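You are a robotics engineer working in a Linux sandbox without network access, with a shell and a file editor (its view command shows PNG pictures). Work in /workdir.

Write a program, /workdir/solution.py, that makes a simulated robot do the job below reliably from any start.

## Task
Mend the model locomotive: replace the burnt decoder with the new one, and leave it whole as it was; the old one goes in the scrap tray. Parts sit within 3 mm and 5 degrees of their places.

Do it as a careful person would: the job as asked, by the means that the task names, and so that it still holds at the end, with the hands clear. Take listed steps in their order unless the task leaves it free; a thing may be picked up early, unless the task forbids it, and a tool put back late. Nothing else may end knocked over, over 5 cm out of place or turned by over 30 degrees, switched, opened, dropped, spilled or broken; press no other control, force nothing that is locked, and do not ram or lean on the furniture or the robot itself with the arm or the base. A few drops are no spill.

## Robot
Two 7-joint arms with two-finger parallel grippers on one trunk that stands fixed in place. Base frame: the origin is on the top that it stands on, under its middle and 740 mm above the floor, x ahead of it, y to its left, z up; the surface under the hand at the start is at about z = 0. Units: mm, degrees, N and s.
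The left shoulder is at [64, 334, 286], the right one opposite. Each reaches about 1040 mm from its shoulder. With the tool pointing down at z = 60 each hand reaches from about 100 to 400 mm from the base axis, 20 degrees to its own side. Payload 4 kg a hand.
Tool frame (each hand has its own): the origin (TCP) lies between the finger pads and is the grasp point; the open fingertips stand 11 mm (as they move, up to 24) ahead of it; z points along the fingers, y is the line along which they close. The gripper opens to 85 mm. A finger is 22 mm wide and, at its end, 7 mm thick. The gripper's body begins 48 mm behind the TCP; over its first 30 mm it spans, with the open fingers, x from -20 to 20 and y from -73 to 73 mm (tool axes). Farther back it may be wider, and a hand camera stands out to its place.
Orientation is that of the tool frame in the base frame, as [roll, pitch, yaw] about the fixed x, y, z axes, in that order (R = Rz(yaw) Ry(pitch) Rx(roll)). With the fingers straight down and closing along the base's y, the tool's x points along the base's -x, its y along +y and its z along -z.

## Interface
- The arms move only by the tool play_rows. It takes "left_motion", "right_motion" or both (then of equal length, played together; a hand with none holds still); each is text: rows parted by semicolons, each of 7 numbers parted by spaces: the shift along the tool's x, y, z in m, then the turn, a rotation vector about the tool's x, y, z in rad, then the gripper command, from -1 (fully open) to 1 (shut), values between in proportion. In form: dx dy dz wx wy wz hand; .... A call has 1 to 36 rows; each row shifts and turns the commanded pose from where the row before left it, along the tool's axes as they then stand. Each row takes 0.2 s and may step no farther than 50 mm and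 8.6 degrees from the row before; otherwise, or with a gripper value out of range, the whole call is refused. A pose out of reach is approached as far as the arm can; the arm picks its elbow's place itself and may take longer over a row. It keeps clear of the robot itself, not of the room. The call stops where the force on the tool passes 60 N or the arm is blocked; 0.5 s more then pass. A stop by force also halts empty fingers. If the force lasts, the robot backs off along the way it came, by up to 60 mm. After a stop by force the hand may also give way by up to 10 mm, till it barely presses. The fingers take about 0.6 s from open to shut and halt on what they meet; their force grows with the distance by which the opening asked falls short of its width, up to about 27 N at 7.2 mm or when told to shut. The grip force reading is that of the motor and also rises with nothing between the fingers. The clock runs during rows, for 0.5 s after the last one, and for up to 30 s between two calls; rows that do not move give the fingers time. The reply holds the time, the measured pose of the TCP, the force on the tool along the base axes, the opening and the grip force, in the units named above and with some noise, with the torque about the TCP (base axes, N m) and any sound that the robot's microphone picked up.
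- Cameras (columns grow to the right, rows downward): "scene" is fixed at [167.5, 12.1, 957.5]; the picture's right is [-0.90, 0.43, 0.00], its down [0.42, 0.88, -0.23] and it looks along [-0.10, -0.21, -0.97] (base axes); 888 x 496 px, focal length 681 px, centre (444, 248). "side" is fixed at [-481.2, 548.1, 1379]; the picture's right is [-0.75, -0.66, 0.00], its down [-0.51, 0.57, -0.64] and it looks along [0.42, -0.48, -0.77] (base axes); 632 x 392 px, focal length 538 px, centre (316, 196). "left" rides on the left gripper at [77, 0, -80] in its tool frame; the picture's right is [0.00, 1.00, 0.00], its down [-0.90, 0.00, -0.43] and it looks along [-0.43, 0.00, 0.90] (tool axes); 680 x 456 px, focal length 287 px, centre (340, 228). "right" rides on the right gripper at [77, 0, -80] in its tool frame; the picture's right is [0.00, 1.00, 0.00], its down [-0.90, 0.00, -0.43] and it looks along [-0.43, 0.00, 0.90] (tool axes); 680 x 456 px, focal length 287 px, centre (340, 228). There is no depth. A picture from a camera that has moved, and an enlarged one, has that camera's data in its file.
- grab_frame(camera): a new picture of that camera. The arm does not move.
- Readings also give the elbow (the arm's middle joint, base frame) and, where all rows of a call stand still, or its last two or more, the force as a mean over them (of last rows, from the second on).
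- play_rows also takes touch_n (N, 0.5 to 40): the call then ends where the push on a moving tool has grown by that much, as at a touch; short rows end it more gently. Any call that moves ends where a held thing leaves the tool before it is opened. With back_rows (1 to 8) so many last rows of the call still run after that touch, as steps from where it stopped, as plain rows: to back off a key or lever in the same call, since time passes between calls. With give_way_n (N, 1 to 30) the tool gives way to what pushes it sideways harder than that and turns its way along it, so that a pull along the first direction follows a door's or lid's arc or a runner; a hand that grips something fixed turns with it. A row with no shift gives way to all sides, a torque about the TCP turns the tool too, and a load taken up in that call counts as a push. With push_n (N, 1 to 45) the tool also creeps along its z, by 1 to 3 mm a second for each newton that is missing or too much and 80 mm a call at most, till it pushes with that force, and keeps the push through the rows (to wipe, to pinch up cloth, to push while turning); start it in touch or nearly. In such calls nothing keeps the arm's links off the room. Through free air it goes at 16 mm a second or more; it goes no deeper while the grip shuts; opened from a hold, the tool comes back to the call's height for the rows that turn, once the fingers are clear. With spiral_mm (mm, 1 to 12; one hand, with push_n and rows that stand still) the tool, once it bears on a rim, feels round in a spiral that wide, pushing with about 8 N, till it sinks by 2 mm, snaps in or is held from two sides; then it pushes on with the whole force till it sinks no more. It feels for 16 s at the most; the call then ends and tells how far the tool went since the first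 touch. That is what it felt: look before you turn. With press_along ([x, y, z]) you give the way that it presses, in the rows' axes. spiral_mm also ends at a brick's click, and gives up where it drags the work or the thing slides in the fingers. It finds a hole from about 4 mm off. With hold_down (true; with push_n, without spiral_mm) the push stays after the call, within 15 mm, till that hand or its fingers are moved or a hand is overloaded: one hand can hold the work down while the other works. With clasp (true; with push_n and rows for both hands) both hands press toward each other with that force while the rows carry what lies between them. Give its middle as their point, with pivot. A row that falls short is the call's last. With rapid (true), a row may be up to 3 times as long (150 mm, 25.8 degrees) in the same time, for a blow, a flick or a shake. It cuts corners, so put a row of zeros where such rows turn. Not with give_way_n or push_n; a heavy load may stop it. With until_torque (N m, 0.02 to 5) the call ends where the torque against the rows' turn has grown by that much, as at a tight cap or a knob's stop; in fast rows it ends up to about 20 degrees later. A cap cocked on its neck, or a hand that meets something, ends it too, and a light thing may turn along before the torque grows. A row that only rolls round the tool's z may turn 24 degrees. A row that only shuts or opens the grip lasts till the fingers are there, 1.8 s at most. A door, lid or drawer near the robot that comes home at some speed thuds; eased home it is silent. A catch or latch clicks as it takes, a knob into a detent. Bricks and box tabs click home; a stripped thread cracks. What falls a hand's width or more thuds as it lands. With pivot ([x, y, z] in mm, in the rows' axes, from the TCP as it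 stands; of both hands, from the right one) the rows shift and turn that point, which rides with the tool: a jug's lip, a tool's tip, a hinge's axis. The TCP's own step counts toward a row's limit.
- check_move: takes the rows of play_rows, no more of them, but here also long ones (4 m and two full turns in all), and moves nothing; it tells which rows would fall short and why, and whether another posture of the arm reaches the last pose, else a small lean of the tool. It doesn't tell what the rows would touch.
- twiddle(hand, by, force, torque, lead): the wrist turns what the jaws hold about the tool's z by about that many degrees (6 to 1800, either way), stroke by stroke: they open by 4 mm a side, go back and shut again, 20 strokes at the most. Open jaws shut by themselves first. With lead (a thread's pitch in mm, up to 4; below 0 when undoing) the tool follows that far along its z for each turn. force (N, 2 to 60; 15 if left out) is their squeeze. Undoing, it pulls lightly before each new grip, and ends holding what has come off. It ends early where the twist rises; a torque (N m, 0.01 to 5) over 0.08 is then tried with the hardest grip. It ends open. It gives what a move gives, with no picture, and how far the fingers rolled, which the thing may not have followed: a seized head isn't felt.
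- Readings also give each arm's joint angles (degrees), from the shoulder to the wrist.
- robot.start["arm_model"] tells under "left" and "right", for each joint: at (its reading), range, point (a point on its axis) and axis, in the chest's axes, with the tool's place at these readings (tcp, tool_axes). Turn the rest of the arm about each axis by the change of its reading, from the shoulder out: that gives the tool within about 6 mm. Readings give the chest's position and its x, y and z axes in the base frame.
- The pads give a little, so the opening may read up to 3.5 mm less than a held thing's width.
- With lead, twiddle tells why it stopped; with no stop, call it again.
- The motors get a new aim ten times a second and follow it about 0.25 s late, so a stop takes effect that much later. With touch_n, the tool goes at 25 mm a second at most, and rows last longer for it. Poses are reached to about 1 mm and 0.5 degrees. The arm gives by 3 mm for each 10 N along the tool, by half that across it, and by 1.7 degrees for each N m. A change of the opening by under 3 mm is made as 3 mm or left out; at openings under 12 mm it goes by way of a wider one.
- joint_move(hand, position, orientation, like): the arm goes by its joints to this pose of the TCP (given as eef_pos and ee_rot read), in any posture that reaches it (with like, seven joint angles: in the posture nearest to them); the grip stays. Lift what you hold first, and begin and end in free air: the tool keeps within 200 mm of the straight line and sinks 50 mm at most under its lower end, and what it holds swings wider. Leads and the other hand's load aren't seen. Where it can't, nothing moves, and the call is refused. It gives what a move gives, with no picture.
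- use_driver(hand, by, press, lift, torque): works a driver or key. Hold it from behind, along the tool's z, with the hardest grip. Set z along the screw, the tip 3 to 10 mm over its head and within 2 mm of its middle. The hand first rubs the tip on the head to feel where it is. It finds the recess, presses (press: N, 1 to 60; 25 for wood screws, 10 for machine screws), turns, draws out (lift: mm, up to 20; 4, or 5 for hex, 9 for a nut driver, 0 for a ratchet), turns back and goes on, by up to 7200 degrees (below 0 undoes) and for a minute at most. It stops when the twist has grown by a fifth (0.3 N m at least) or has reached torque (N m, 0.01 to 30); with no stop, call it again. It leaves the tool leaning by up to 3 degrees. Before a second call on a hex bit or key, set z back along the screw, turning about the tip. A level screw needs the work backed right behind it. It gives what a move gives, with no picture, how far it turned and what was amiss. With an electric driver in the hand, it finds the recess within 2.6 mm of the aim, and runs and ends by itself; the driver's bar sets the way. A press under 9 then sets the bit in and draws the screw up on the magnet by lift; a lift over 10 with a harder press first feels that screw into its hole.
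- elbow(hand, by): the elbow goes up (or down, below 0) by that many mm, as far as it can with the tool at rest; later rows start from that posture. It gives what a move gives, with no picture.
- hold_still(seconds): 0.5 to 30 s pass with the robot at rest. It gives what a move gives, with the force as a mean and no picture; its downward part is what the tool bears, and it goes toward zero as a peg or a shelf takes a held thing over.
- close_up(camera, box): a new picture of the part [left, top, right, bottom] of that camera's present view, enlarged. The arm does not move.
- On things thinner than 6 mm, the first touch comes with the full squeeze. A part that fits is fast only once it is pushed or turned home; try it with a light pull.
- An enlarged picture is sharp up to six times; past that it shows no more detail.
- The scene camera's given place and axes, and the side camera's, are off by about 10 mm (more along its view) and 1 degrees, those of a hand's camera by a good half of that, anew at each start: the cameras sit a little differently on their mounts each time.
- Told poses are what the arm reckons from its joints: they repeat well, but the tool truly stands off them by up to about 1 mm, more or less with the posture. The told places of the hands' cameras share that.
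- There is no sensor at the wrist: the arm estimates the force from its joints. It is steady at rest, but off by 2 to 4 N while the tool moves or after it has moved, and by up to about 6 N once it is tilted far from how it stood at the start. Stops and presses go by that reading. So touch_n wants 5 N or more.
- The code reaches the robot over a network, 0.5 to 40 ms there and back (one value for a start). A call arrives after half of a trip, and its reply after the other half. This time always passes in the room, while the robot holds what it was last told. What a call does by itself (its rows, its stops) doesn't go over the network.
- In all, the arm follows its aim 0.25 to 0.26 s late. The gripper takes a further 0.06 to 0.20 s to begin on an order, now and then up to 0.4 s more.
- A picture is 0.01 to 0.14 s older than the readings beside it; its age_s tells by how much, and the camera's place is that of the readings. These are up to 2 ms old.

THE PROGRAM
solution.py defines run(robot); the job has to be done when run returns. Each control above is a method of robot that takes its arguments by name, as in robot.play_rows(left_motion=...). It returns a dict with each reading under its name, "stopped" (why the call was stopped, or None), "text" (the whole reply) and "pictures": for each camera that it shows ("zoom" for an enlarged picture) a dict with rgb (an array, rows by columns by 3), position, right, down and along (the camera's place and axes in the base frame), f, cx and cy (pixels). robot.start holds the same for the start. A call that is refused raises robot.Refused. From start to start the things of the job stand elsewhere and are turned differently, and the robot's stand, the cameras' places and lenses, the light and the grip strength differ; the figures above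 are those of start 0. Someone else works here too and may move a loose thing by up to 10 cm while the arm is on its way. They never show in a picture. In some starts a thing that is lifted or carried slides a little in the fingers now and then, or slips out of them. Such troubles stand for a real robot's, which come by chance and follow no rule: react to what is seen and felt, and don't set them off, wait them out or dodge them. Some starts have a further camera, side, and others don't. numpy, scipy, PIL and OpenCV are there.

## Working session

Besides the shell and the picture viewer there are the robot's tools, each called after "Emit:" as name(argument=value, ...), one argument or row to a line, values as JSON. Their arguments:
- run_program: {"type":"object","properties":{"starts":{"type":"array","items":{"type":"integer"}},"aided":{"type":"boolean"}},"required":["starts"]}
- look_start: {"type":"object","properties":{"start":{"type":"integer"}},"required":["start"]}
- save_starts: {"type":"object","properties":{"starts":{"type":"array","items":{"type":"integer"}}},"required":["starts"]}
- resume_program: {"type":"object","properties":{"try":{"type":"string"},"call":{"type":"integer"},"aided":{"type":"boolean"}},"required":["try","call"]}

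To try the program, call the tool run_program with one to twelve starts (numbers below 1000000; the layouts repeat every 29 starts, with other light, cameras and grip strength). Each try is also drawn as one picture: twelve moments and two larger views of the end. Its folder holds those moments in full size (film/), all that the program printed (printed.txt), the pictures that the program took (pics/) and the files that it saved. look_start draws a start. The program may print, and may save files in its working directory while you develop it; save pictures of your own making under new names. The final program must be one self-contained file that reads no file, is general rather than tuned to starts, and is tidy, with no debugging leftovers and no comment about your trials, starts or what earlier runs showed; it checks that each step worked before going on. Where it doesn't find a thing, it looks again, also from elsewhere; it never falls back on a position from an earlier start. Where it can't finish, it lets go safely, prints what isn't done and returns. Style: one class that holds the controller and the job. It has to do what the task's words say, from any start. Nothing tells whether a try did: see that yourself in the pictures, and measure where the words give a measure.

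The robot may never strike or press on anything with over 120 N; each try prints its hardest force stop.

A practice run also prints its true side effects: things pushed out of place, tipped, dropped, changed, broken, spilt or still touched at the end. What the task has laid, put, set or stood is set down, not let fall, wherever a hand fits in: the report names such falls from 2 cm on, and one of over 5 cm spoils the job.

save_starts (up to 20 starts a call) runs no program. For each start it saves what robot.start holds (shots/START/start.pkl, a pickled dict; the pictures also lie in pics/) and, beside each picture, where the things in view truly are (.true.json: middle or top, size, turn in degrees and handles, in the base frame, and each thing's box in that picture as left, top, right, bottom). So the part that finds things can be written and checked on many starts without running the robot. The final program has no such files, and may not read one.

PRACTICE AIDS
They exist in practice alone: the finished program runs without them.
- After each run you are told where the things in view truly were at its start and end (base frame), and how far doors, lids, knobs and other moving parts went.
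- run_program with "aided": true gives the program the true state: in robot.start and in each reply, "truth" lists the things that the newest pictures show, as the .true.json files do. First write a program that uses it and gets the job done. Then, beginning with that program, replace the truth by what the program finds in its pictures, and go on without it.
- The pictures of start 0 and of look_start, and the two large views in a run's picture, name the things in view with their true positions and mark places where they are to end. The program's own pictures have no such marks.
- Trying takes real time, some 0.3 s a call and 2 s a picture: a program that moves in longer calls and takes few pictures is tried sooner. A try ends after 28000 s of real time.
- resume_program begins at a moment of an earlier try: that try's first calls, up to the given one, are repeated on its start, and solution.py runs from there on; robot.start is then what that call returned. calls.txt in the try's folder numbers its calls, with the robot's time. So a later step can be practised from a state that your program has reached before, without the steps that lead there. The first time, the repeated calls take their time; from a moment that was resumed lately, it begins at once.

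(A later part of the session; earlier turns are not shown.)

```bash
        """Where to put the new decoder to take it anew: upright on the pad or the table, or else on its side."""
        name, thing = 'new decoder', MODELS['new decoder']
        if not upright:
            return [place for pair in zip(*(self.free_spots(name, rest) for rest in thing.rests[1:3])) for place in pair]
        places = [self.places['pad'] @ pose([0, 0, 15], turn('z', yaw)) for yaw in (0, 180) if 'pad' in self.places]
        places += self.free_spots(name, np.eye(3))
        tools = [place @ pose([0, 0, 22], facing(0)) for place in places]
        return [place for place, tool in zip(places, tools) if abs(self.twist(tool)[0]) < 150 and self.suits(tool, 18, 30, {name})]

    def take_new_decoder(self):
        """Takes the new decoder so that it can be plugged in, or else so that it can be put down better."""
        name = 'new decoder'
        place = self.places[name]
        grasps = self.decoder_grasps(name, place)
        for grasp in grasps:
            if self.can_plug(grasp, [place @ inv(grasp.grip)]):
                return self.pick(name, grasp)
        for upright in (True, False):
            places = self.regrasp_places(upright)
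            for grasp in sorted(grasps, key=lambda g: g.cost + upright * slant(-g.grip[:3, 2]) / 10):
                grasp.name, tool = name, place @ inv(grasp.grip)
                if self.first_fit(grasp, places, [tool]) is not None:
                    return self.pick(name, grasp)
        raise RuntimeError('the new decoder lies so that the hand cannot take it')

    def press_home(self, home, hover, depth, force, shifts):
        """Lines the load up over its home on the chassis and presses it in; tells whether it snapped home."""
        thing = MODELS[self.held.name]
        for shift in shifts:
            def goal():
                return self.places['chassis'] @ pose([*shift, 0]) @ home @ inv(self.held.grip)

            for _ in range(4):
                if self.held.name == 'shell':
                    self.travel(pose(self.places['chassis'][:3, :3] @ [-70, 0, 60]) @ goal())
                    self.track_chassis([self.look(apply(self.places['chassis'], MODELS['chassis'].corners), 10)])
                    self.check_grip()
                    self.travel(raised(goal(), 60))
                    self.check_grip()
                    self.settle(raised(goal(), 28))
                    self.move(raised(goal(), hover), step=3, touch_n=7)
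                    break
                if apart(self.tool(), raised(goal(), hover))[0] > 15:
                    self.travel(raised(goal(), hover + 8))
                break
            for _ in range(4):
                view = self.look(np.r_[apply(self.tool() @ self.held.grip, thing.corners),
                                       apply(self.places['chassis'], MODELS['chassis'].corners)], 4)
                self.check_grip(view)
                if self.held.name != 'shell':
                    self.track_chassis([view])
                if max(apart(self.tool(), raised(goal(), hover))) < .5:
                    break
                self.settle(raised(goal(), hover))
            self.sounds = ''
            start = self.aim['left']
            self.move(raised(start, -hover - depth), step=.8, touch_n=force)
            if 'snap' in self.sounds:
                return True
            self.move(start, step=2, still=2)
        return False

    def fit_new_decoder(self):
        name = 'new decoder'
        for _ in range(4):
            if not self.holding(name):
                views = self.inspect(name)
                if self.seated(name, HOME):
                    return
                self.take_new_decoder()
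                self.lift(30)
            if self.can_plug(self.held):
                break
            self.set_down(lambda: self.regrasp_places(True) + self.regrasp_places(False))
        else:
            raise RuntimeError('the new decoder could not be turned the right way up')
        if not self.press_home(HOME, PIN_LENGTH + 3, 6, 18, [(0, 0), (.9, 0), (-.9, 0), (0, .9), (0, -.9)]):
            raise RuntimeError('the new decoder did not go into its socket')
        self.held.opening = 27
        self.release()
        self.track_chassis(self.inspect(name))
        if not self.seated(name, HOME):
            raise RuntimeError('the new decoder does not sit in its socket')

    def refit_shell(self):
        if not self.holding('shell'):
            self.inspect('shell')
            self.take_shell((0,))
            self.lift(30)
        if not self.press_home(np.eye(4), 12, 14, 30, [(-.5, 0), (-1.5, 0), (.7, 0)]):
            raise RuntimeError('the shell did not snap on')
        self.release()
        self.inspect('shell')
        if not self.seated('shell', np.eye(4)):
            raise RuntimeError('the shell does not sit on the chassis')

    def recover(self):
        """Gets the hand clear after a setback, and notes a load that it has lost."""
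        self.move(self.aim['left'], still=2)
        if self.held and abs(self.width() - self.held.width) > 4:
            self.places.pop(self.held.name, None)
            self.held = None
        self.move(raised(self.aim['left'], np.clip(150 - self.aim['left'][2, 3], 0, 40)), step=10)

    def run(self):
        steps = [('finding the things', self.survey), ('taking the shell off', self.remove_shell),
                 ('putting the burnt decoder in the scrap tray', self.scrap_burnt_decoder),
                 ('plugging the new decoder in', self.fit_new_decoder), ('putting the shell back on', self.refit_shell)]
        while steps:
            for _ in range(3):
                try:
                    steps[0][1]()
                    print('Done:', steps.pop(0)[0])
                    break
                except RuntimeError as trouble:
                    print('Setback in %s: %s' % (steps[0][0], trouble))
                    self.recover()
            else:
                print('Not done:', '; '.join(title for title, _ in steps))
                break
        self.move(raised(self.aim['left'], 40))


def run(robot):
    Mender(robot).run()
E
cat > off.py <<'E'
# offline harness on the collected pictures
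import sys, time, pickle, numpy as np, cv2
from dat import load, truth, RUNS
from sol import *
def six(T): return np.r_[T[:3,3],Rotation.from_matrix(T[:3,:3]).as_euler('xyz',degrees=True)]
def fmt(v,n=1): return '['+' '.join(('%.'+str(n)+'f')%x for x in v)+']'
START=pickle.load(open('shots/0/start.pkl','rb'))
def mender(): return Mender(Bag(start=START,Refused=ValueError))
def V(M,e): M.reading=e['o']; M.aim['left']=M.tool(); return M.view(e['pic'])
def draw(M,thing,T,view,reach=.6,label='',crop=True):
    im=np.ascontiguousarray(view.rgb[:,:,::-1].clip(0,255).astype(np.uint8)); m=M.match_edges(thing,T,view,reach)
    local=inv(M.camera(view))@T; allp=project(view,local,thing.corners)[0]; k=1;o=np.zeros(2)
    if crop:
        lo,hi=allp.min(0).clip(0,view.size),allp.max(0).clip(0,view.size); c=(lo+hi)/2; k=max(1,min(4,(view.size/(hi-lo+60)).min())); o=c-view.size/k/2
    im=cv2.warpAffine(im,np.array([[k,0,-o[0]*k],[0,k,-o[1]*k]],float),(680,456),flags=cv2.INTER_CUBIC)
    P=lambda u:tuple(int(round(a*8)) for a in np.clip((u-o)*k,-3000,3000))
    for b in allp.reshape(-1,8,2):
        for i in range(8):
            for j in (1,2,4):
                if not i&j: cv2.line(im,P(b[i]),P(b[i|j]),(0,255,0),1,cv2.LINE_AA,3)
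    if m:
        for p in m.pixels: cv2.circle(im,P(p),9,(255,0,255),-1,cv2.LINE_AA,3)
    cv2.putText(im,label,(5,20),0,.6,(0,255,255),2); return im
def sheet(a,cols=3,name='v/t.png',k=1):
    a=list(a)
    while len(a)%cols: a.append(a[0]*0)
    cv2.imwrite(name,cv2.resize(np.vstack([np.hstack(a[i:i+cols]) for i in range(0,len(a),cols)]),None,fx=k,fy=k,interpolation=cv2.INTER_AREA))
E
cat > t7.py <<'E'
from off import *
cal=pickle.load(open('cal.pkl','rb'))
for r in RUNS:
    t0=time.time(); D=load(r); M=mender(); T=truth(D['o1']); ov=M.overviews=[V(M,D[k]) for k in ('o1','o3','o4')]
    M.balance_colours(ov[0]); M.find_flat('leaflet',ov)
    place,lk=M.search('shell',ov); print(r,'shell',fmt(six(place)),'%.2f'%lk,'t%.1f'%(time.time()-t0))
    yaw=six(place)[5]; place=pose([*place[:2,3],DECK],turn('z',yaw)); views=[V(M,D[k]) for k in ('c1','c2','c3')]; slack=[10,10,.3,.2,.2,3]
    place,_=M.fit(MODELS['shell'],place,slack,ov+views,reaches=(12,8,5,3),calibrate=True)
    place,share=M.fit(MODELS['shell'],pose([*place[:2,3],DECK],turn('z',six(place)[5])),slack,views+ov[2:],calibrate=True)
    print('   cal',fmt(six(place)),'%.2f'%share,fmt(M.mount_error-cal.get(r,0),2))
    M.places['shell']=M.places['chassis']=place; s='   '
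    for n,tn in (('leaflet','locomotive leaflet'),('pad','antistatic pad'),('tray','scrap tray')):
        ok=M.find_flat(n,ov); t=T[tn]; c=np.array(t['centre'][:2]); y=t['yaw']
        if n=='leaflet': y+=90; c=c-96.5*turn('z',y)[:2,0]
        P=M.places.get(n,np.eye(4)); s+='%s %.2f %s %.0f  '%(n,M.score,fmt(P[:2,3]-c,0),(np.degrees(np.arctan2(-P[0,1],P[1,1]))-y+90)%180-90)
    t0=time.time(); place,lk=M.search('new decoder',ov); t=T['new decoder']
    print(s,'dec',fmt(six(place)-np.r_[t['centre'],0,0,t['yaw']],0),'%.2f'%lk,'t%.1f'%(time.time()-t0),end=' ')
    M.places['new decoder']=place; t0=time.time(); place,lk=M.search('new decoder',[V(M,D[k]) for k in ('n0','n1')]); print('close',fmt(six(place)-np.r_[t['centre'],0,0,t['yaw']]),'%.2f'%lk,'t%.1f'%(time.time()-t0))
E
time python t7.py
```

```text
014_start0 shell [179.2 -227.0 43.1 0.7 -4.5 -90.8] 0.83 t6.1
   cal [179.7 -220.2 51.0 0.1 -0.1 -90.1] 0.91 [0.43 -0.23 -0.18 -0.04 -0.11 -0.05]
   leaflet 1.09 [-1 -2] 0  pad 0.94 [0 -1] 2  tray 0.79 [-3 -2] 0   dec [2 -2 -0 -40 -1 1] 0.70 t3.5 close [0.2 -0.0 -0.7 0.0 0.5 0.4] 0.85 t2.8
014_start7 shell [175.5 -225.1 60.2 0.7 -1.0 -90.3] 0.86 t6.1
   cal [179.7 -219.7 51.0 0.1 -0.2 -89.9] 0.89 [-0.51 -0.33 -0.18 -0.03 0.12 0.06]
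   leaflet 1.10 [-0 -2] 0  pad 0.93 [0 1] -2  tray 0.88 [-2 1] 1   dec [-1 4 -4 0 0 -2] 0.66 t3.7 close [-1.2 1.3 0.3 0.4 0.7 0.0] 0.72 t3.2
014_start8 shell [176.7 -226.1 51.3 1.1 -1.5 -90.0] 0.85 t6.5
   cal [179.8 -220.6 51.0 0.0 -0.1 -89.9] 0.92 [-0.47 -0.38 -0.34 -0.03 0.07 0.01]
   leaflet 1.06 [0 -2] 1  pad 0.93 [0 -1] 2  tray 0.87 [-2 -1] -1   dec [1 -2 -3 0 -3 1] 0.68 t3.5 close [0.4 -1.0 -0.6 -0.4 0.5 0.2] 0.81 t3.3
014_start10 shell [187.4 -212.1 46.4 0.6 0.0 -90.0] 0.76 t6.3
   cal [179.7 -219.8 51.0 0.0 -0.2 -90.5] 0.90 [-0.26 1.31 0.11 0.39 -0.09 0.64]
   leaflet 0.98 [-3 -5] 0  pad 0.88 [0 -1] -2  tray 0.82 [-4 0] 0   dec [-3 2 -8 2 2 -7] 0.61 t3.8 close [-1.4 0.3 -2.0 0.9 0.6 0.0] 0.69 t2.8
014_start12 shell [178.2 -234.8 18.8 -2.0 -8.1 -90.2] 0.77 t5.6
   cal [178.1 -220.3 51.0 0.1 -0.0 -88.7] 0.79 [-1.85 -0.55 -0.87 0.01 0.81 -0.86]
   leaflet 0.88 [1 4] 1  pad 0.87 [-4 1] 2  tray 0.82 [-4 0] 3   dec [-4 4 -1 -0 2 3] 0.61 t3.7 close [-0.2 4.4 -13.3 26.6 -1.5 0.5] 0.61 t3.0
014_start13 shell [180.9 -223.3 47.2 1.1 -2.2 -89.7] 0.81 t5.9
   cal [179.3 -219.6 51.0 0.1 -0.0 -89.8] 0.94 [-0.41 -0.61 -0.05 -0.09 0.11 -0.06]
   leaflet 1.07 [-1 -0] 0  pad 0.92 [-2 1] 2  tray 0.87 [-1 0] 1   dec [-1 1 1 -1 1 2] 0.67 t3.8 close [-0.9 1.1 -1.4 -0.9 -0.5 0.7] 0.83 t3.5
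014_start15 shell [184.1 -268.1 63.8 -4.8 7.2 89.4] 0.78 t6.8
   cal [182.4 -261.7 51.0 -0.1 -0.0 91.2] 0.34 [-4.75 0.50 0.84 -0.07 1.31 -0.76]
   leaflet 0.96 [2 -7] 2  pad 0.86 [-2 -1] 2  tray 0.78 [0 -3] 0   dec [94 -146 7 48 -90 -5] 0.29 t4.0 close [0.2 -1.8 4.1 1.6 -3.5 -0.3] 0.68 t2.6
014_start17 shell [184.2 -218.3 55.7 -0.8 -3.8 -90.8] 0.78 t6.7
   cal [181.8 -219.3 51.0 0.1 -0.1 -90.4] 0.86 [0.31 1.05 -0.66 0.25 -0.21 0.29]
   leaflet 0.97 [2 -4] -1  pad 0.88 [2 -1] -2  tray 0.88 [0 1] -1   dec [3 -2 -9 -1 3 -1] 0.72 t4.5 close [2.7 -0.5 -3.9 -1.8 1.4 -0.5] 0.82 t3.0
014_start19 shell [184.5 -220.0 54.1 2.1 -1.6 -90.8] 0.78 t6.3
   cal [179.7 -219.8 51.0 0.1 -0.0 -90.3] 0.89 [0.36 0.15 0.27 0.07 -0.12 0.23]
   leaflet 1.05 [1 -7] 0  pad 0.87 [0 -1] -2  tray 0.76 [-2 -1] -1   dec [0 2 -3 4 -8 -1] 0.65 t4.1 close [-0.1 -0.4 -0.3 -1.0 1.7 -0.5] 0.80 t3.0
014_start21 shell [181.3 -230.9 43.5 1.5 -7.0 -91.0] 0.78 t6.3
   cal [180.1 -219.3 51.0 0.1 -0.0 -89.9] 0.89 [-0.00 -0.09 -0.06 -0.03 -0.01 -0.05]
   leaflet 1.09 [1 1] 0  pad 0.92 [0 1] 2  tray 0.86 [-1 1] 1   dec [2 1 -3 -5 -2 1] 0.68 t4.3 close [0.6 1.3 -3.8 0.5 -1.6 -0.3] 0.84 t3.7
014_start22 shell [179.3 -225.9 40.6 2.0 -2.1 -90.6] 0.81 t6.5
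   cal [179.1 -221.7 51.0 0.0 -0.2 -90.3] 0.93 [0.54 0.15 -0.34 0.15 -0.21 0.23]
   leaflet 1.03 [-1 -4] 0  pad 0.91 [0 -3] -2  tray 0.88 [-3 -3] 1   dec [1 -6 -4 42 1 -0] 0.71 t3.9 close [-0.7 -2.2 -0.2 1.0 1.1 -0.3] 0.84 t3.6
014_start25 shell [180.1 -227.3 30.5 3.4 -2.4 -91.2] 0.83 t6.8
   cal [180.1 -220.1 51.0 0.0 -0.2 -90.7] 0.91 [0.77 0.97 -0.21 0.26 -0.34 0.51]
   leaflet 0.99 [0 -2] -1  pad 0.90 [2 -1] -2  tray 0.74 [-3 -1] 0   dec [2 -5 -8 8 5 3] 0.70 t5.2 close [1.9 -0.7 -1.5 -0.3 10.3 -0.7] 0.83 t3.6Traceback (most recent call last):
  File "/workdir/t7.py", line 4, in <module>
    t0=time.time(); D=load(r); M=mender(); T=truth(D['o1']); ov=M.overviews=[V(M,D[k]) for k in ('o1','o3','o4')]
                                                                             ~^^^^^^^^
  File "/workdir/off.py", line 9, in V
    def V(M,e): M.reading=e['o']; M.aim['left']=M.tool(); return M.view(e['pic'])
                                                ~~~~~~^^
  File "/workdir/sol.py", line 237, in tool
    return pose(self.reading[hand + '_eef_pos'], turn('xyz', self.reading[hand + '_ee_rot']))
                ~~~~~~~~~~~~^^^^^^^^^^^^^^^^^^^
KeyError: 'left_eef_pos'

real	3m35.522s
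user	3m35.552s
sys	0m0.352s
```

```bash
cd /workdir && wc -l sol.py && sed -n 1,420p sol.py
```

```text
1026 sol.py
"""Mends the model locomotive: shell off, burnt decoder into the scrap tray, new decoder in, shell on again.

The left arm does the work and finds everything with its hand camera, by fitting box models of the things to the
pictures. Poses are 4 x 4 matrices in the base frame; units are mm, degrees and N.
"""
from itertools import product
from types import SimpleNamespace as Bag

import cv2
import numpy as np
from numpy.linalg import inv, norm
from scipy.spatial.transform import Rotation

UP = np.array([0., 0., 1.])


# Geometry

def unit(v):
    return v / (norm(v, axis=-1, keepdims=True) + 1e-12)


def wrap(angle):
    return (angle + 180) % 360 - 180


def turn(axes, degrees):
    return Rotation.from_euler(axes, degrees, degrees=True).as_matrix()


def pose(position=(0, 0, 0), rotation=np.eye(3)):
    T = np.eye(4)
    T[:3, :3], T[:3, 3] = rotation, position
    return T


def facing(heading, lean=0):
    """The tool pointing down, its camera side toward heading, and leaning to that side."""
    return turn('ZYX', [heading, lean, 180])


def apply(T, points):
    return np.asarray(points, float) @ T[:3, :3].T + T[:3, 3]


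def raised(T, height):
    return pose(height * UP) @ T


def nudged(T, step, axes=np.eye(3)):
    """T shifted (mm) and turned (degrees) about its own origin, along the given axes."""
    rotation = Rotation.from_rotvec(axes @ step[3:], degrees=True).as_matrix()
    return pose(T[:3, 3] + axes @ step[:3], rotation @ T[:3, :3])


def apart(a, b):
    """Distance and angle between two poses."""
    return norm(a[:3, 3] - b[:3, 3]), np.degrees(Rotation.from_matrix(a[:3, :3].T @ b[:3, :3]).magnitude())


def slant(direction):
    """Angle between a unit vector and straight up."""
    return np.degrees(np.arccos(np.clip(direction[2], -1, 1)))


def boxes(*ranges):
    return np.array([np.transpose(r) for r in ranges], float)


def corners(some_boxes):
    return np.array([point for box in some_boxes for point in product(*box.T)])


def box_distance(some_boxes, points):
    """Distance from each point to the nearest box; below 0 inside."""
    out = abs(points[:, None] - some_boxes.mean(1)) - (some_boxes[:, 1] - some_boxes[:, 0]) / 2
    return (norm(out.clip(0), axis=2) + out.max(2).clip(max=0)).min(1)


def ray_hits(some_boxes, eye, rays):
    """How far each ray goes to each box; infinite where it misses."""
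    ends = (some_boxes - eye) / (rays[:, None, None] + 1e-12)
    near, far = ends.min(2).max(2), ends.max(2).min(2)
    return np.where((near <= far) & (near > 0), near, np.inf)


def project(view, T, points):
    """Pixels and depths of points whose frame has the pose T in the camera's."""
    local = apply(T, points)
    depth = np.maximum(local[..., 2], 1)
    return view.centre + view.f * local[..., :2] / depth[..., None], depth


def sample(image, pixels):
    return cv2.remap(image, pixels.astype(np.float32), None, cv2.INTER_LINEAR, borderMode=cv2.BORDER_REPLICATE)


# The things and the hand

def model(parts, mark, rests):
    """A thing made of boxes (colour, x range, y range, z range, edge radius; a flat disc has None for it).

    mark is the part by whose colour it is spotted, rests the ways in which it may lie (roll, pitch). The model
    lists points along all edges, each with the normals of the two faces that meet there.
    """
    solid = boxes(*[part[1:4] for part in parts])
    spacing = max(1, np.ptp(solid[0], axis=0).max() / 30)
    rows = []
    for index, (box, (*_, radius)) in enumerate(zip(solid, parts)):
        middle, size = box.mean(0), box[1] - box[0]
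        if radius is None:
            spokes = [turn('z', angle)[:, 0] for angle in range(0, 360, 10)]
            rows += [[*middle + size * (spoke + UP) / 2, *UP, *spoke, 0, index] for spoke in spokes]
            continue
        for axis, a, b in product(range(3), (-1, 1), (-1, 1)):
            along, first, second = np.roll(np.eye(3), -axis, 0) * [[1], [a], [b]]
            length = max(0, size[axis] - 2 * radius - 1)
            count = int(length / spacing) + 1
            for place in length * ((np.arange(count) + .5) / count - .5):
                rows.append([*middle + size * (first + second) / 2 + place * along, *first, *second, radius, index])
    rows = np.array(rows)
    return Bag(colours=[part[0] for part in parts], boxes=solid, corners=corners(solid), mark=mark,
               rests=[turn('xy', rest) for rest in rests], points=rows[:, :3], first=rows[:, 3:6],
               second=rows[:, 6:9], radius=rows[:, 9:10], part=rows[:, 10].astype(int))


# Shell and chassis share one frame: the middle of the deck, x toward the nose. A decoder's x points to its orange end.
DECK = 51
HOME = pose([20.1, 0, 13.35])
PIN_LENGTH = 7
DECODER_PARTS = [('blue', (-14.9, 8), (-8.9, 8.9), (-2.8, 9.9), 0), ('orange', (8, 14.95), (-9, 9), (-2.9, 10.5), 1),
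                 ('gold', (-12, 0), (-1.5, 1.5), (-10, -2.8), .5), ('gold', (5.4, 10.8), (-1.5, 1.5), (-10, -2.8), .5)]
DECODER_RESTS = [(0, 0), (90, 0), (-90, 0), (180, 0), (0, 90), (0, -90), (42, 0), (-42, 0)]
MODELS = {
    'shell': model([('orange', (-19.5, 65.15), (-19, 19), (0, 37.5), 1.5),
                    ('orange', (-65.3, -19.5), (-27, 27), (0, 54.6), 1),
                    ('grey', (-65.65, -19.2), (-27.9, 27.9), (54.6, 57), .5),
                    ('grey', (35.2, 41.3), (-3.05, 3.05), (37.5, 50.7), 2),
                    ('grey', (65.15, 65.45), (-12.2, 12.2), (7, 32.8), 0)], 0, [(0, 0), (90, 0), (-90, 0)]),
    'chassis': model([('green', (-8, 52), (-14, 14), (1.7, 1.9), 0),
                      ('orange', (41, 49), (-4, 4), (1.9, 2.4), None)], 0, [(0, 0)]),
    'new decoder': model(DECODER_PARTS, 1, DECODER_RESTS),
    'burnt decoder': model(DECODER_PARTS + [('grey', (-10.5, 3.7), (-7.1, 7.1), (9.9, 10), 8)], 1, DECODER_RESTS),
}
SOLIDS = {name: thing.boxes for name, thing in MODELS.items()} | {
    'chassis': boxes([(-116, 116), (-38, 38), (-51, -40)], [(-108, 108), (-28, 28), (-40, -36)],
                     [(-116, 116), (-19, 19), (-40, -32)], [(-97, 97), (-18, 18), (-32, -7)],
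                     [(-76, 76), (-28, 28), (-32, 0)], [(-8, 52), (-14, 14), (0, 2)], [(5, 34), (-4.5, 4.5), (0, 10)],
                     [(-50, -20), (-11, 11), (0, 22)], [(-20, -9), (-8, 8), (0, 20)],
                     [(57, 63), (-16, 16), (0, 8)], [(-63, -57), (-24, 24), (0, 8)]),
    'tray': boxes([(-42, 42), (-37, 37), (0, 4)], [(-43, -38), (-38, 38), (0, 22)], [(38, 43), (-38, 38), (0, 22)],
                  [(-43, 43), (-38, -33), (0, 22)], [(-43, 43), (33, 38), (0, 22)]),
    'pad': boxes([(-30, 30), (-22, 22), (0, 12)]),
    'leaflet': boxes([(0, 100), (-212, 212), (0, 297)]),
}
LEAFLET_SLOPE = pose(rotation=turn('y', 26.8))

# What flat things look like from above: patches of (colour, height, x range, y range, weight), and yaws to try.
TEMPLATES = {
    'tray': ([('grey', 14, (-42, 42), (-37, 37), 2.9), ('grey', 14, (-52, 52), (-47, 47), -2.9)], range(0, 180, 3)),
    'pad': ([('pink', 10, (-30, 30), (-22, 22), 2.1), ('pink', 10, (-40, 40), (-32, 32), -2.1)], range(0, 180, 2)),
    'leaflet': ([('paper', 2, (1, 7), (-210, 210), .6), ('table', 0, (-7, -1), (-210, 210), .6),
                 ('paper', 2, (1, 7), (214, 240), -.1), ('paper', 2, (1, 7), (-240, -214), -.1)], range(-45, 46)),
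}

# Colours by their red-blue (a) and green (b) shares, once the picture is balanced on the table.
TABLE_COLOUR = np.array([.29, .337, .374])
COLOURS = {
    'orange': lambda a, b: (a > .19) & (b < .1 * a) & (b > -.55 * a),
    'gold': lambda a, b: (a > .15) & (b > .33 * a) & (b < 2 * a),
    'blue': lambda a, b: (a < -.06) & (b < .02) & (a + 2 * b < -.15) & (b > a),
    'green': lambda a, b: (b > .06) & (b > 2 * abs(a + .02)),
    'pink': lambda a, b: (a > .04) & (b < -.08) & (b < -1.1 * a),
    'grey': lambda a, b: (abs(a + .03) < .032) & (abs(b) < .04),
    'paper': lambda a, b: (abs(a - .035) < .04) & (abs(b) < .06),
    'table': lambda a, b: (abs(a + .095) < .033) & (abs(b - .015) < .035),
}

# The table in front of the robot in cells, and the places from which the left hand overlooks it.
CELL = 2
GRID = np.stack(np.meshgrid(np.arange(-40, 540, CELL), np.arange(-540, 180, CELL)), -1).astype(float)
OVERLOOKS = [pose(place, facing(heading, lean)) for place, heading, lean in [
    ((200, -150, 400), 180, 0), ((170, -150, 380), 270, 0), ((170, -100, 380), 360, 0), ((130, -130, 330), 200, -10),
    ((200, -270, 300), 250, 0), ((220, 0, 330), 330, -10), ((200, -240, 300), 360, 0)]]
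RIGHT_REST = pose((330, -450, 460), facing(180))


def finger_length(width):
    """How far the fingertips stand ahead of the TCP at this opening."""
    return .92 * np.sqrt(57.15 ** 2 - (width / 2 - 4.9) ** 2) - 28.6


def finger_boxes(width):
    """What the fingers may hide from the hand camera."""
    half, tip = width / 2, finger_length(width)
    one = boxes([(-11.5, 11.5), (half - .3, half + 7.5), (tip - 38, tip + .5)],
                [(-14, 14), (half + 6, half + 16), (tip - 55, tip - 11)], [(-20, 20), (half, 73), (-80, tip - 37)])
    return np.concatenate([one, np.sort(one * [1, -1, 1], axis=1)])


def hand_spheres(width):
    """The hand, its camera and the wrist as spheres (x, y, z, radius) in the tool frame."""
    half, tip = width / 2, finger_length(width)
    finger = [(x, half + y, tip - z, 0) for x, y, z in product(np.linspace(-11, 11, 7), (0, 7.5), (0, 5, 12, 20, 30))]
    finger += [(x, half + y, tip - z, r) for x in (-7, 7) for y, z, r in ((7, 17, 7), (10, 30, 8), (10, 46, 13), (26, 52, 10))]
    finger += [(x, y, z, 14) for x in (-7, 7) for y, z in ((55 + width / 14, -63 - width / 4), (45 + width / 5, -50), (20, -62))]
    body = [(0, 0, z, 50) for z in range(-98, -340, -30)] + [(77, 0, -85, 30), (50, 0, -100, 30), (45, 0, -185, 50)]
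    return np.concatenate([finger, np.multiply(finger, [1, -1, 1, 1]), body])


def resting(thing, rotation, spot, floor):
    """The pose of a thing that lies so turned on a floor of that height."""
    return pose([*spot[:2], floor - (thing.corners @ rotation[2]).min()], rotation)


class Mender:
    """The controller and the job. A step that goes wrong raises RuntimeError and is begun again from a fresh look."""

    def __init__(self, robot):
        self.robot = robot
        self.reading = robot.start
        self.aim = {hand: self.tool(hand) for hand in ('left', 'right')}
        self.opening = {'left': 85, 'right': 85}
        self.shoulder = np.array(robot.start['arm_model']['left']['point'][0][:2])
        self.sounds = ''
        self.camera_in_tool = inv(self.tool()) @ self.told_camera(robot.start['pictures']['left'])
        self.mount_error = np.zeros(6)
        self.balance = None
        self.overviews = []
        self.places = {}
        self.held = None
        self.failed_grasps = []

    # Moving

    def tool(self, hand='left'):
        return pose(self.reading[hand + '_eef_pos'], turn('xyz', self.reading[hand + '_ee_rot']))

    def width(self):
        return self.reading['left_gripper_width']

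    def twist(self, T):
        """The heading, counted from the middle of the left wrist's range, and the heading of that middle."""
        middle = np.degrees(np.arctan2(*(T[:2, 3] - self.shoulder)[::-1])) - 5
        return wrap(np.degrees(np.arctan2(T[1, 1], T[0, 1])) + 90 - middle), middle

    def glide(self, start, goal, step, angle):
        """Poses on the straight way to the goal, turning the way round that the wrist allows."""
        first, last = sum(self.twist(start)), sum(self.twist(goal))
        begin = turn('z', -first) @ start[:3, :3]
        tilt = Rotation.from_matrix(begin.T @ turn('z', -last) @ goal[:3, :3]).as_rotvec(degrees=True)
        count = int(max(apart(start, goal)[0] / step, (abs(last - first) + norm(tilt)) / angle)) + 1
        return [pose(start[:3, 3] + share * (goal - start)[:3, 3], turn('z', first + share * (last - first)) @ begin
                     @ Rotation.from_rotvec(share * tilt, degrees=True).as_matrix())
                for share in np.arange(1, count + 1) / count]

    def rows(self, poses, hand='left'):
        steps = [inv(a) @ b for a, b in zip([self.aim[hand]] + poses, poses)]
        return '; '.join(' '.join('%.7f' % value for value in (
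            *step[:3, 3] / 1000, *Rotation.from_matrix(step[:3, :3]).as_rotvec(), 1 - self.opening[hand] / 42.5))
            for step in steps)

    def play(self, poses, hand='left', **options):
        """Takes the hand through the poses. Tells whether a touch that was asked for ended that early."""
        for first in range(0, len(poses), 36):
            batch = poses[first:first + 36]
            self.reading = self.robot.play_rows(**{hand + '_motion': self.rows(batch, hand)}, **options)
            self.aim[hand] = batch[-1]
            text, stopped = self.reading['text'], self.reading['stopped']
            self.sounds += ' '.join(line for line in text.split('\n') if 'heard' in line)
            if stopped or 'out of reach' in text:
                self.aim[hand] = self.tool(hand)
                if 'as much as was asked' in text:
                    return True
                raise RuntimeError(stopped or 'a pose was out of reach')
        return False

    def move(self, *stops, step=40, angle=8, still=0, hand='left', **options):
        poses = [self.aim[hand]]
        for stop in stops:
            if max(apart(poses[-1], stop)) > .01:
                poses += self.glide(poses[-1], stop, step, angle)
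        return self.play(poses[1:] + poses[-1:] * still, hand, **options)

    def settle(self, goal):
        """Brings the measured pose of the tool to a goal close by, in free air."""
        self.move(goal, step=5, angle=2, still=2)
        for _ in range(3):
            if max(apart(self.tool(), goal)) < .3:
                break
            self.move(goal @ inv(self.tool()) @ goal, still=2)
            self.aim['left'] = goal

    def set_jaws(self, opening):
        if opening != self.opening['left']:
            self.opening['left'] = opening
            self.play([self.aim['left']])

    # Keeping clear

    def distance(self, points, skip=()):
        """How far each point is from the table and the known things."""
        gaps = [box_distance(SOLIDS[name], apply(inv(place), points)) for name, place in self.places.items() if name not in skip]
        return np.min([points[:, 2]] + gaps, axis=0)

    def clearance(self, T, width, skip=()):
        spheres = hand_spheres(width)
        return np.min(self.distance(apply(T, spheres[:, :3]), skip) - spheres[:, 3])

    def route(self, start, goal):
        """Up, across and down to the goal, no higher than it takes to keep clear even if the load sags."""
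        for height in range(90, 420, 15):
            ends = [raised(T, max(0, height - T[2, 3])) for T in (start, goal)]
            for T in [ends[0]] + self.glide(*ends, 15, 10):
                gap = self.clearance(T, self.width())
                if self.held:
                    points = apply(T @ self.held.grip, MODELS[self.held.name].points[::7])
                    gap = min(gap, self.distance(points - np.ptp(points[:, 2]).clip(max=60) / 2 * UP).min())
                if gap < 12:
                    break
            else:
                return ends + [goal]
        raise RuntimeError('there is no clear way')

    def reaches(self, *stops):
        """Whether the arm can go to these poses in turn."""
        if any(abs(self.twist(stop)[0]) > 168 for stop in stops):
            return False
        poses = [self.aim['left']]
        try:
            for stop in stops:
                for corner in self.route(poses[-1], stop):
                    poses += self.glide(poses[-1], corner, 300, 70)
            return 'every row is in reach' in self.robot.check_move(left_motion=self.rows(poses[1:]))['text']
        except (RuntimeError, self.robot.Refused):
            return False

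    def travel(self, goal):
        self.move(*self.route(self.aim['left'], goal), step=25 if self.held else 40, angle=6 if self.held else 8, still=2)

    # Pictures

    @staticmethod
    def told_camera(picture):
        return pose(picture['position'], np.transpose([picture[axis] for axis in ('right', 'down', 'along')]))

    def camera(self, view, error=None):
        return view.told @ nudged(np.eye(4), self.mount_error if error is None else error)

    def view(self, picture):
        return Bag(rgb=cv2.GaussianBlur(picture['rgb'].astype(np.float32), (0, 0), 1), f=picture['f'],
                   centre=np.array([picture['cx'], picture['cy']]) - .5, size=np.array(picture['rgb'].shape[1::-1]),
                   told=self.told_camera(picture), tool=self.tool(), fingers=finger_boxes(self.width()), masks={})

    def look(self, points=None, margin=6):
        """A picture from the left hand, enlarged round the points if some are given."""
        if points is not None:
            whole = self.view(self.robot.start['pictures']['left'])
            whole.told = self.tool() @ self.camera_in_tool
            pixels, depth = project(whole, inv(self.camera(whole)), points)
            zoom = np.min(whole.size / (np.ptp(pixels, axis=0) + 2 * margin * whole.f / depth.mean()))
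            if zoom > 1.05:
                half = whole.size / min(zoom, 5) / 2
                middle = np.clip((pixels.min(0) + pixels.max(0)) / 2, half, whole.size - half)
                box = [int(round(value)) for value in (*middle - half, *middle + half)]
                return self.view(self.robot.close_up(camera='left', box=box)['pictures']['zoom'])
        return self.view(self.robot.grab_frame(camera='left')['pictures']['left'])

    def balance_colours(self, view):
        """Takes the commonest colour on the table near the robot for the table's, and so learns the colour cast."""
        ground = np.insert(GRID[70:300:2, 40:150:2], 2, 0, axis=2)
        colours = sample(view.rgb, project(view, inv(self.camera(view)), ground)[0]).reshape(-1, 3) + 1
        colours /= colours.sum(1, keepdims=True)
        commonest = max(colours[::20], key=lambda colour: np.sum(norm(colours - colour, axis=1) < .012))
        self.balance = np.float32(TABLE_COLOUR / colours[norm(colours - commonest, axis=1) < .015].mean(0))

    def mask(self, view, colour):
        if colour not in view.masks:
            red, green, blue = np.moveaxis(view.rgb * self.balance, -1, 0)
            total = red + green + blue + 10
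            view.masks[colour] = np.float32(COLOURS[colour]((red - blue) / total, (2 * green - red - blue) / total))
        return view.masks[colour]

    def render(self, thing, T, view, pixels):
        """Which part of the thing each pixel shows: -1 for none, -2 where a finger is in the way or the picture ends."""
        rays = np.c_[(pixels - view.centre) / view.f, np.ones(len(pixels))]
        camera = self.camera(view)
        seen, own = inv(T) @ camera, inv(view.tool) @ camera
        reach = ray_hits(thing.boxes, seen[:3, 3], rays @ seen[:3, :3].T)
        fingers = ray_hits(view.fingers, own[:3, 3], rays @ own[:3, :3].T).min(1)
        part = np.where(np.isfinite(reach.min(1)), reach.argmin(1), -1)
        part[(fingers < reach.min(1)) | np.any((pixels < 3) | (pixels > view.size - 4), axis=1)] = -2
        return part

    def likeness(self, thing, T, views, count=22):
        """Overlap (0 to 1) of the thing's colours at that pose with those in the two views that show it best."""
        scores = []
        for view in views:
            outline = project(view, inv(self.camera(view)) @ T, thing.corners)[0].clip(0, view.size)
            spread = (np.arange(count ** 2)[:, None] * [.7548777, .5698403] % 1 - .5) * 1.4 + .5
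            pixels = outline.min(0) + np.ptp(outline, axis=0) * spread
            part = self.render(thing, T, view, pixels)
            shown = np.array(thing.colours + ['', ''])[part]
            both = either = 0
            for colour in set(thing.colours) - {'grey'}:
                seen = (sample(self.mask(view, colour), pixels[None])[0] > .5) & (part > -2) & (shown != 'grey')
                weight = 1 if colour == 'blue' else 2
                both += weight * np.sum(seen & (shown == colour))
                either += weight * np.sum(seen | (shown == colour))
            scores.append(both / (either + count / 2))
        return np.mean(sorted(scores)[-2:])

    def climb(self, thing, T, views, steps, axes=np.eye(3)):
        """Improves the likeness by ever smaller steps (mm and degrees) along the axes."""
        best = self.likeness(thing, T, views, 36)
        for scale in (1, .5, .25):
            for _ in range(8):
                before = best
                for step in [sign * scale * row for row in np.diag(steps) if row.any() for sign in (1, -1)]:
                    trial = nudged(T, step, axes)
```

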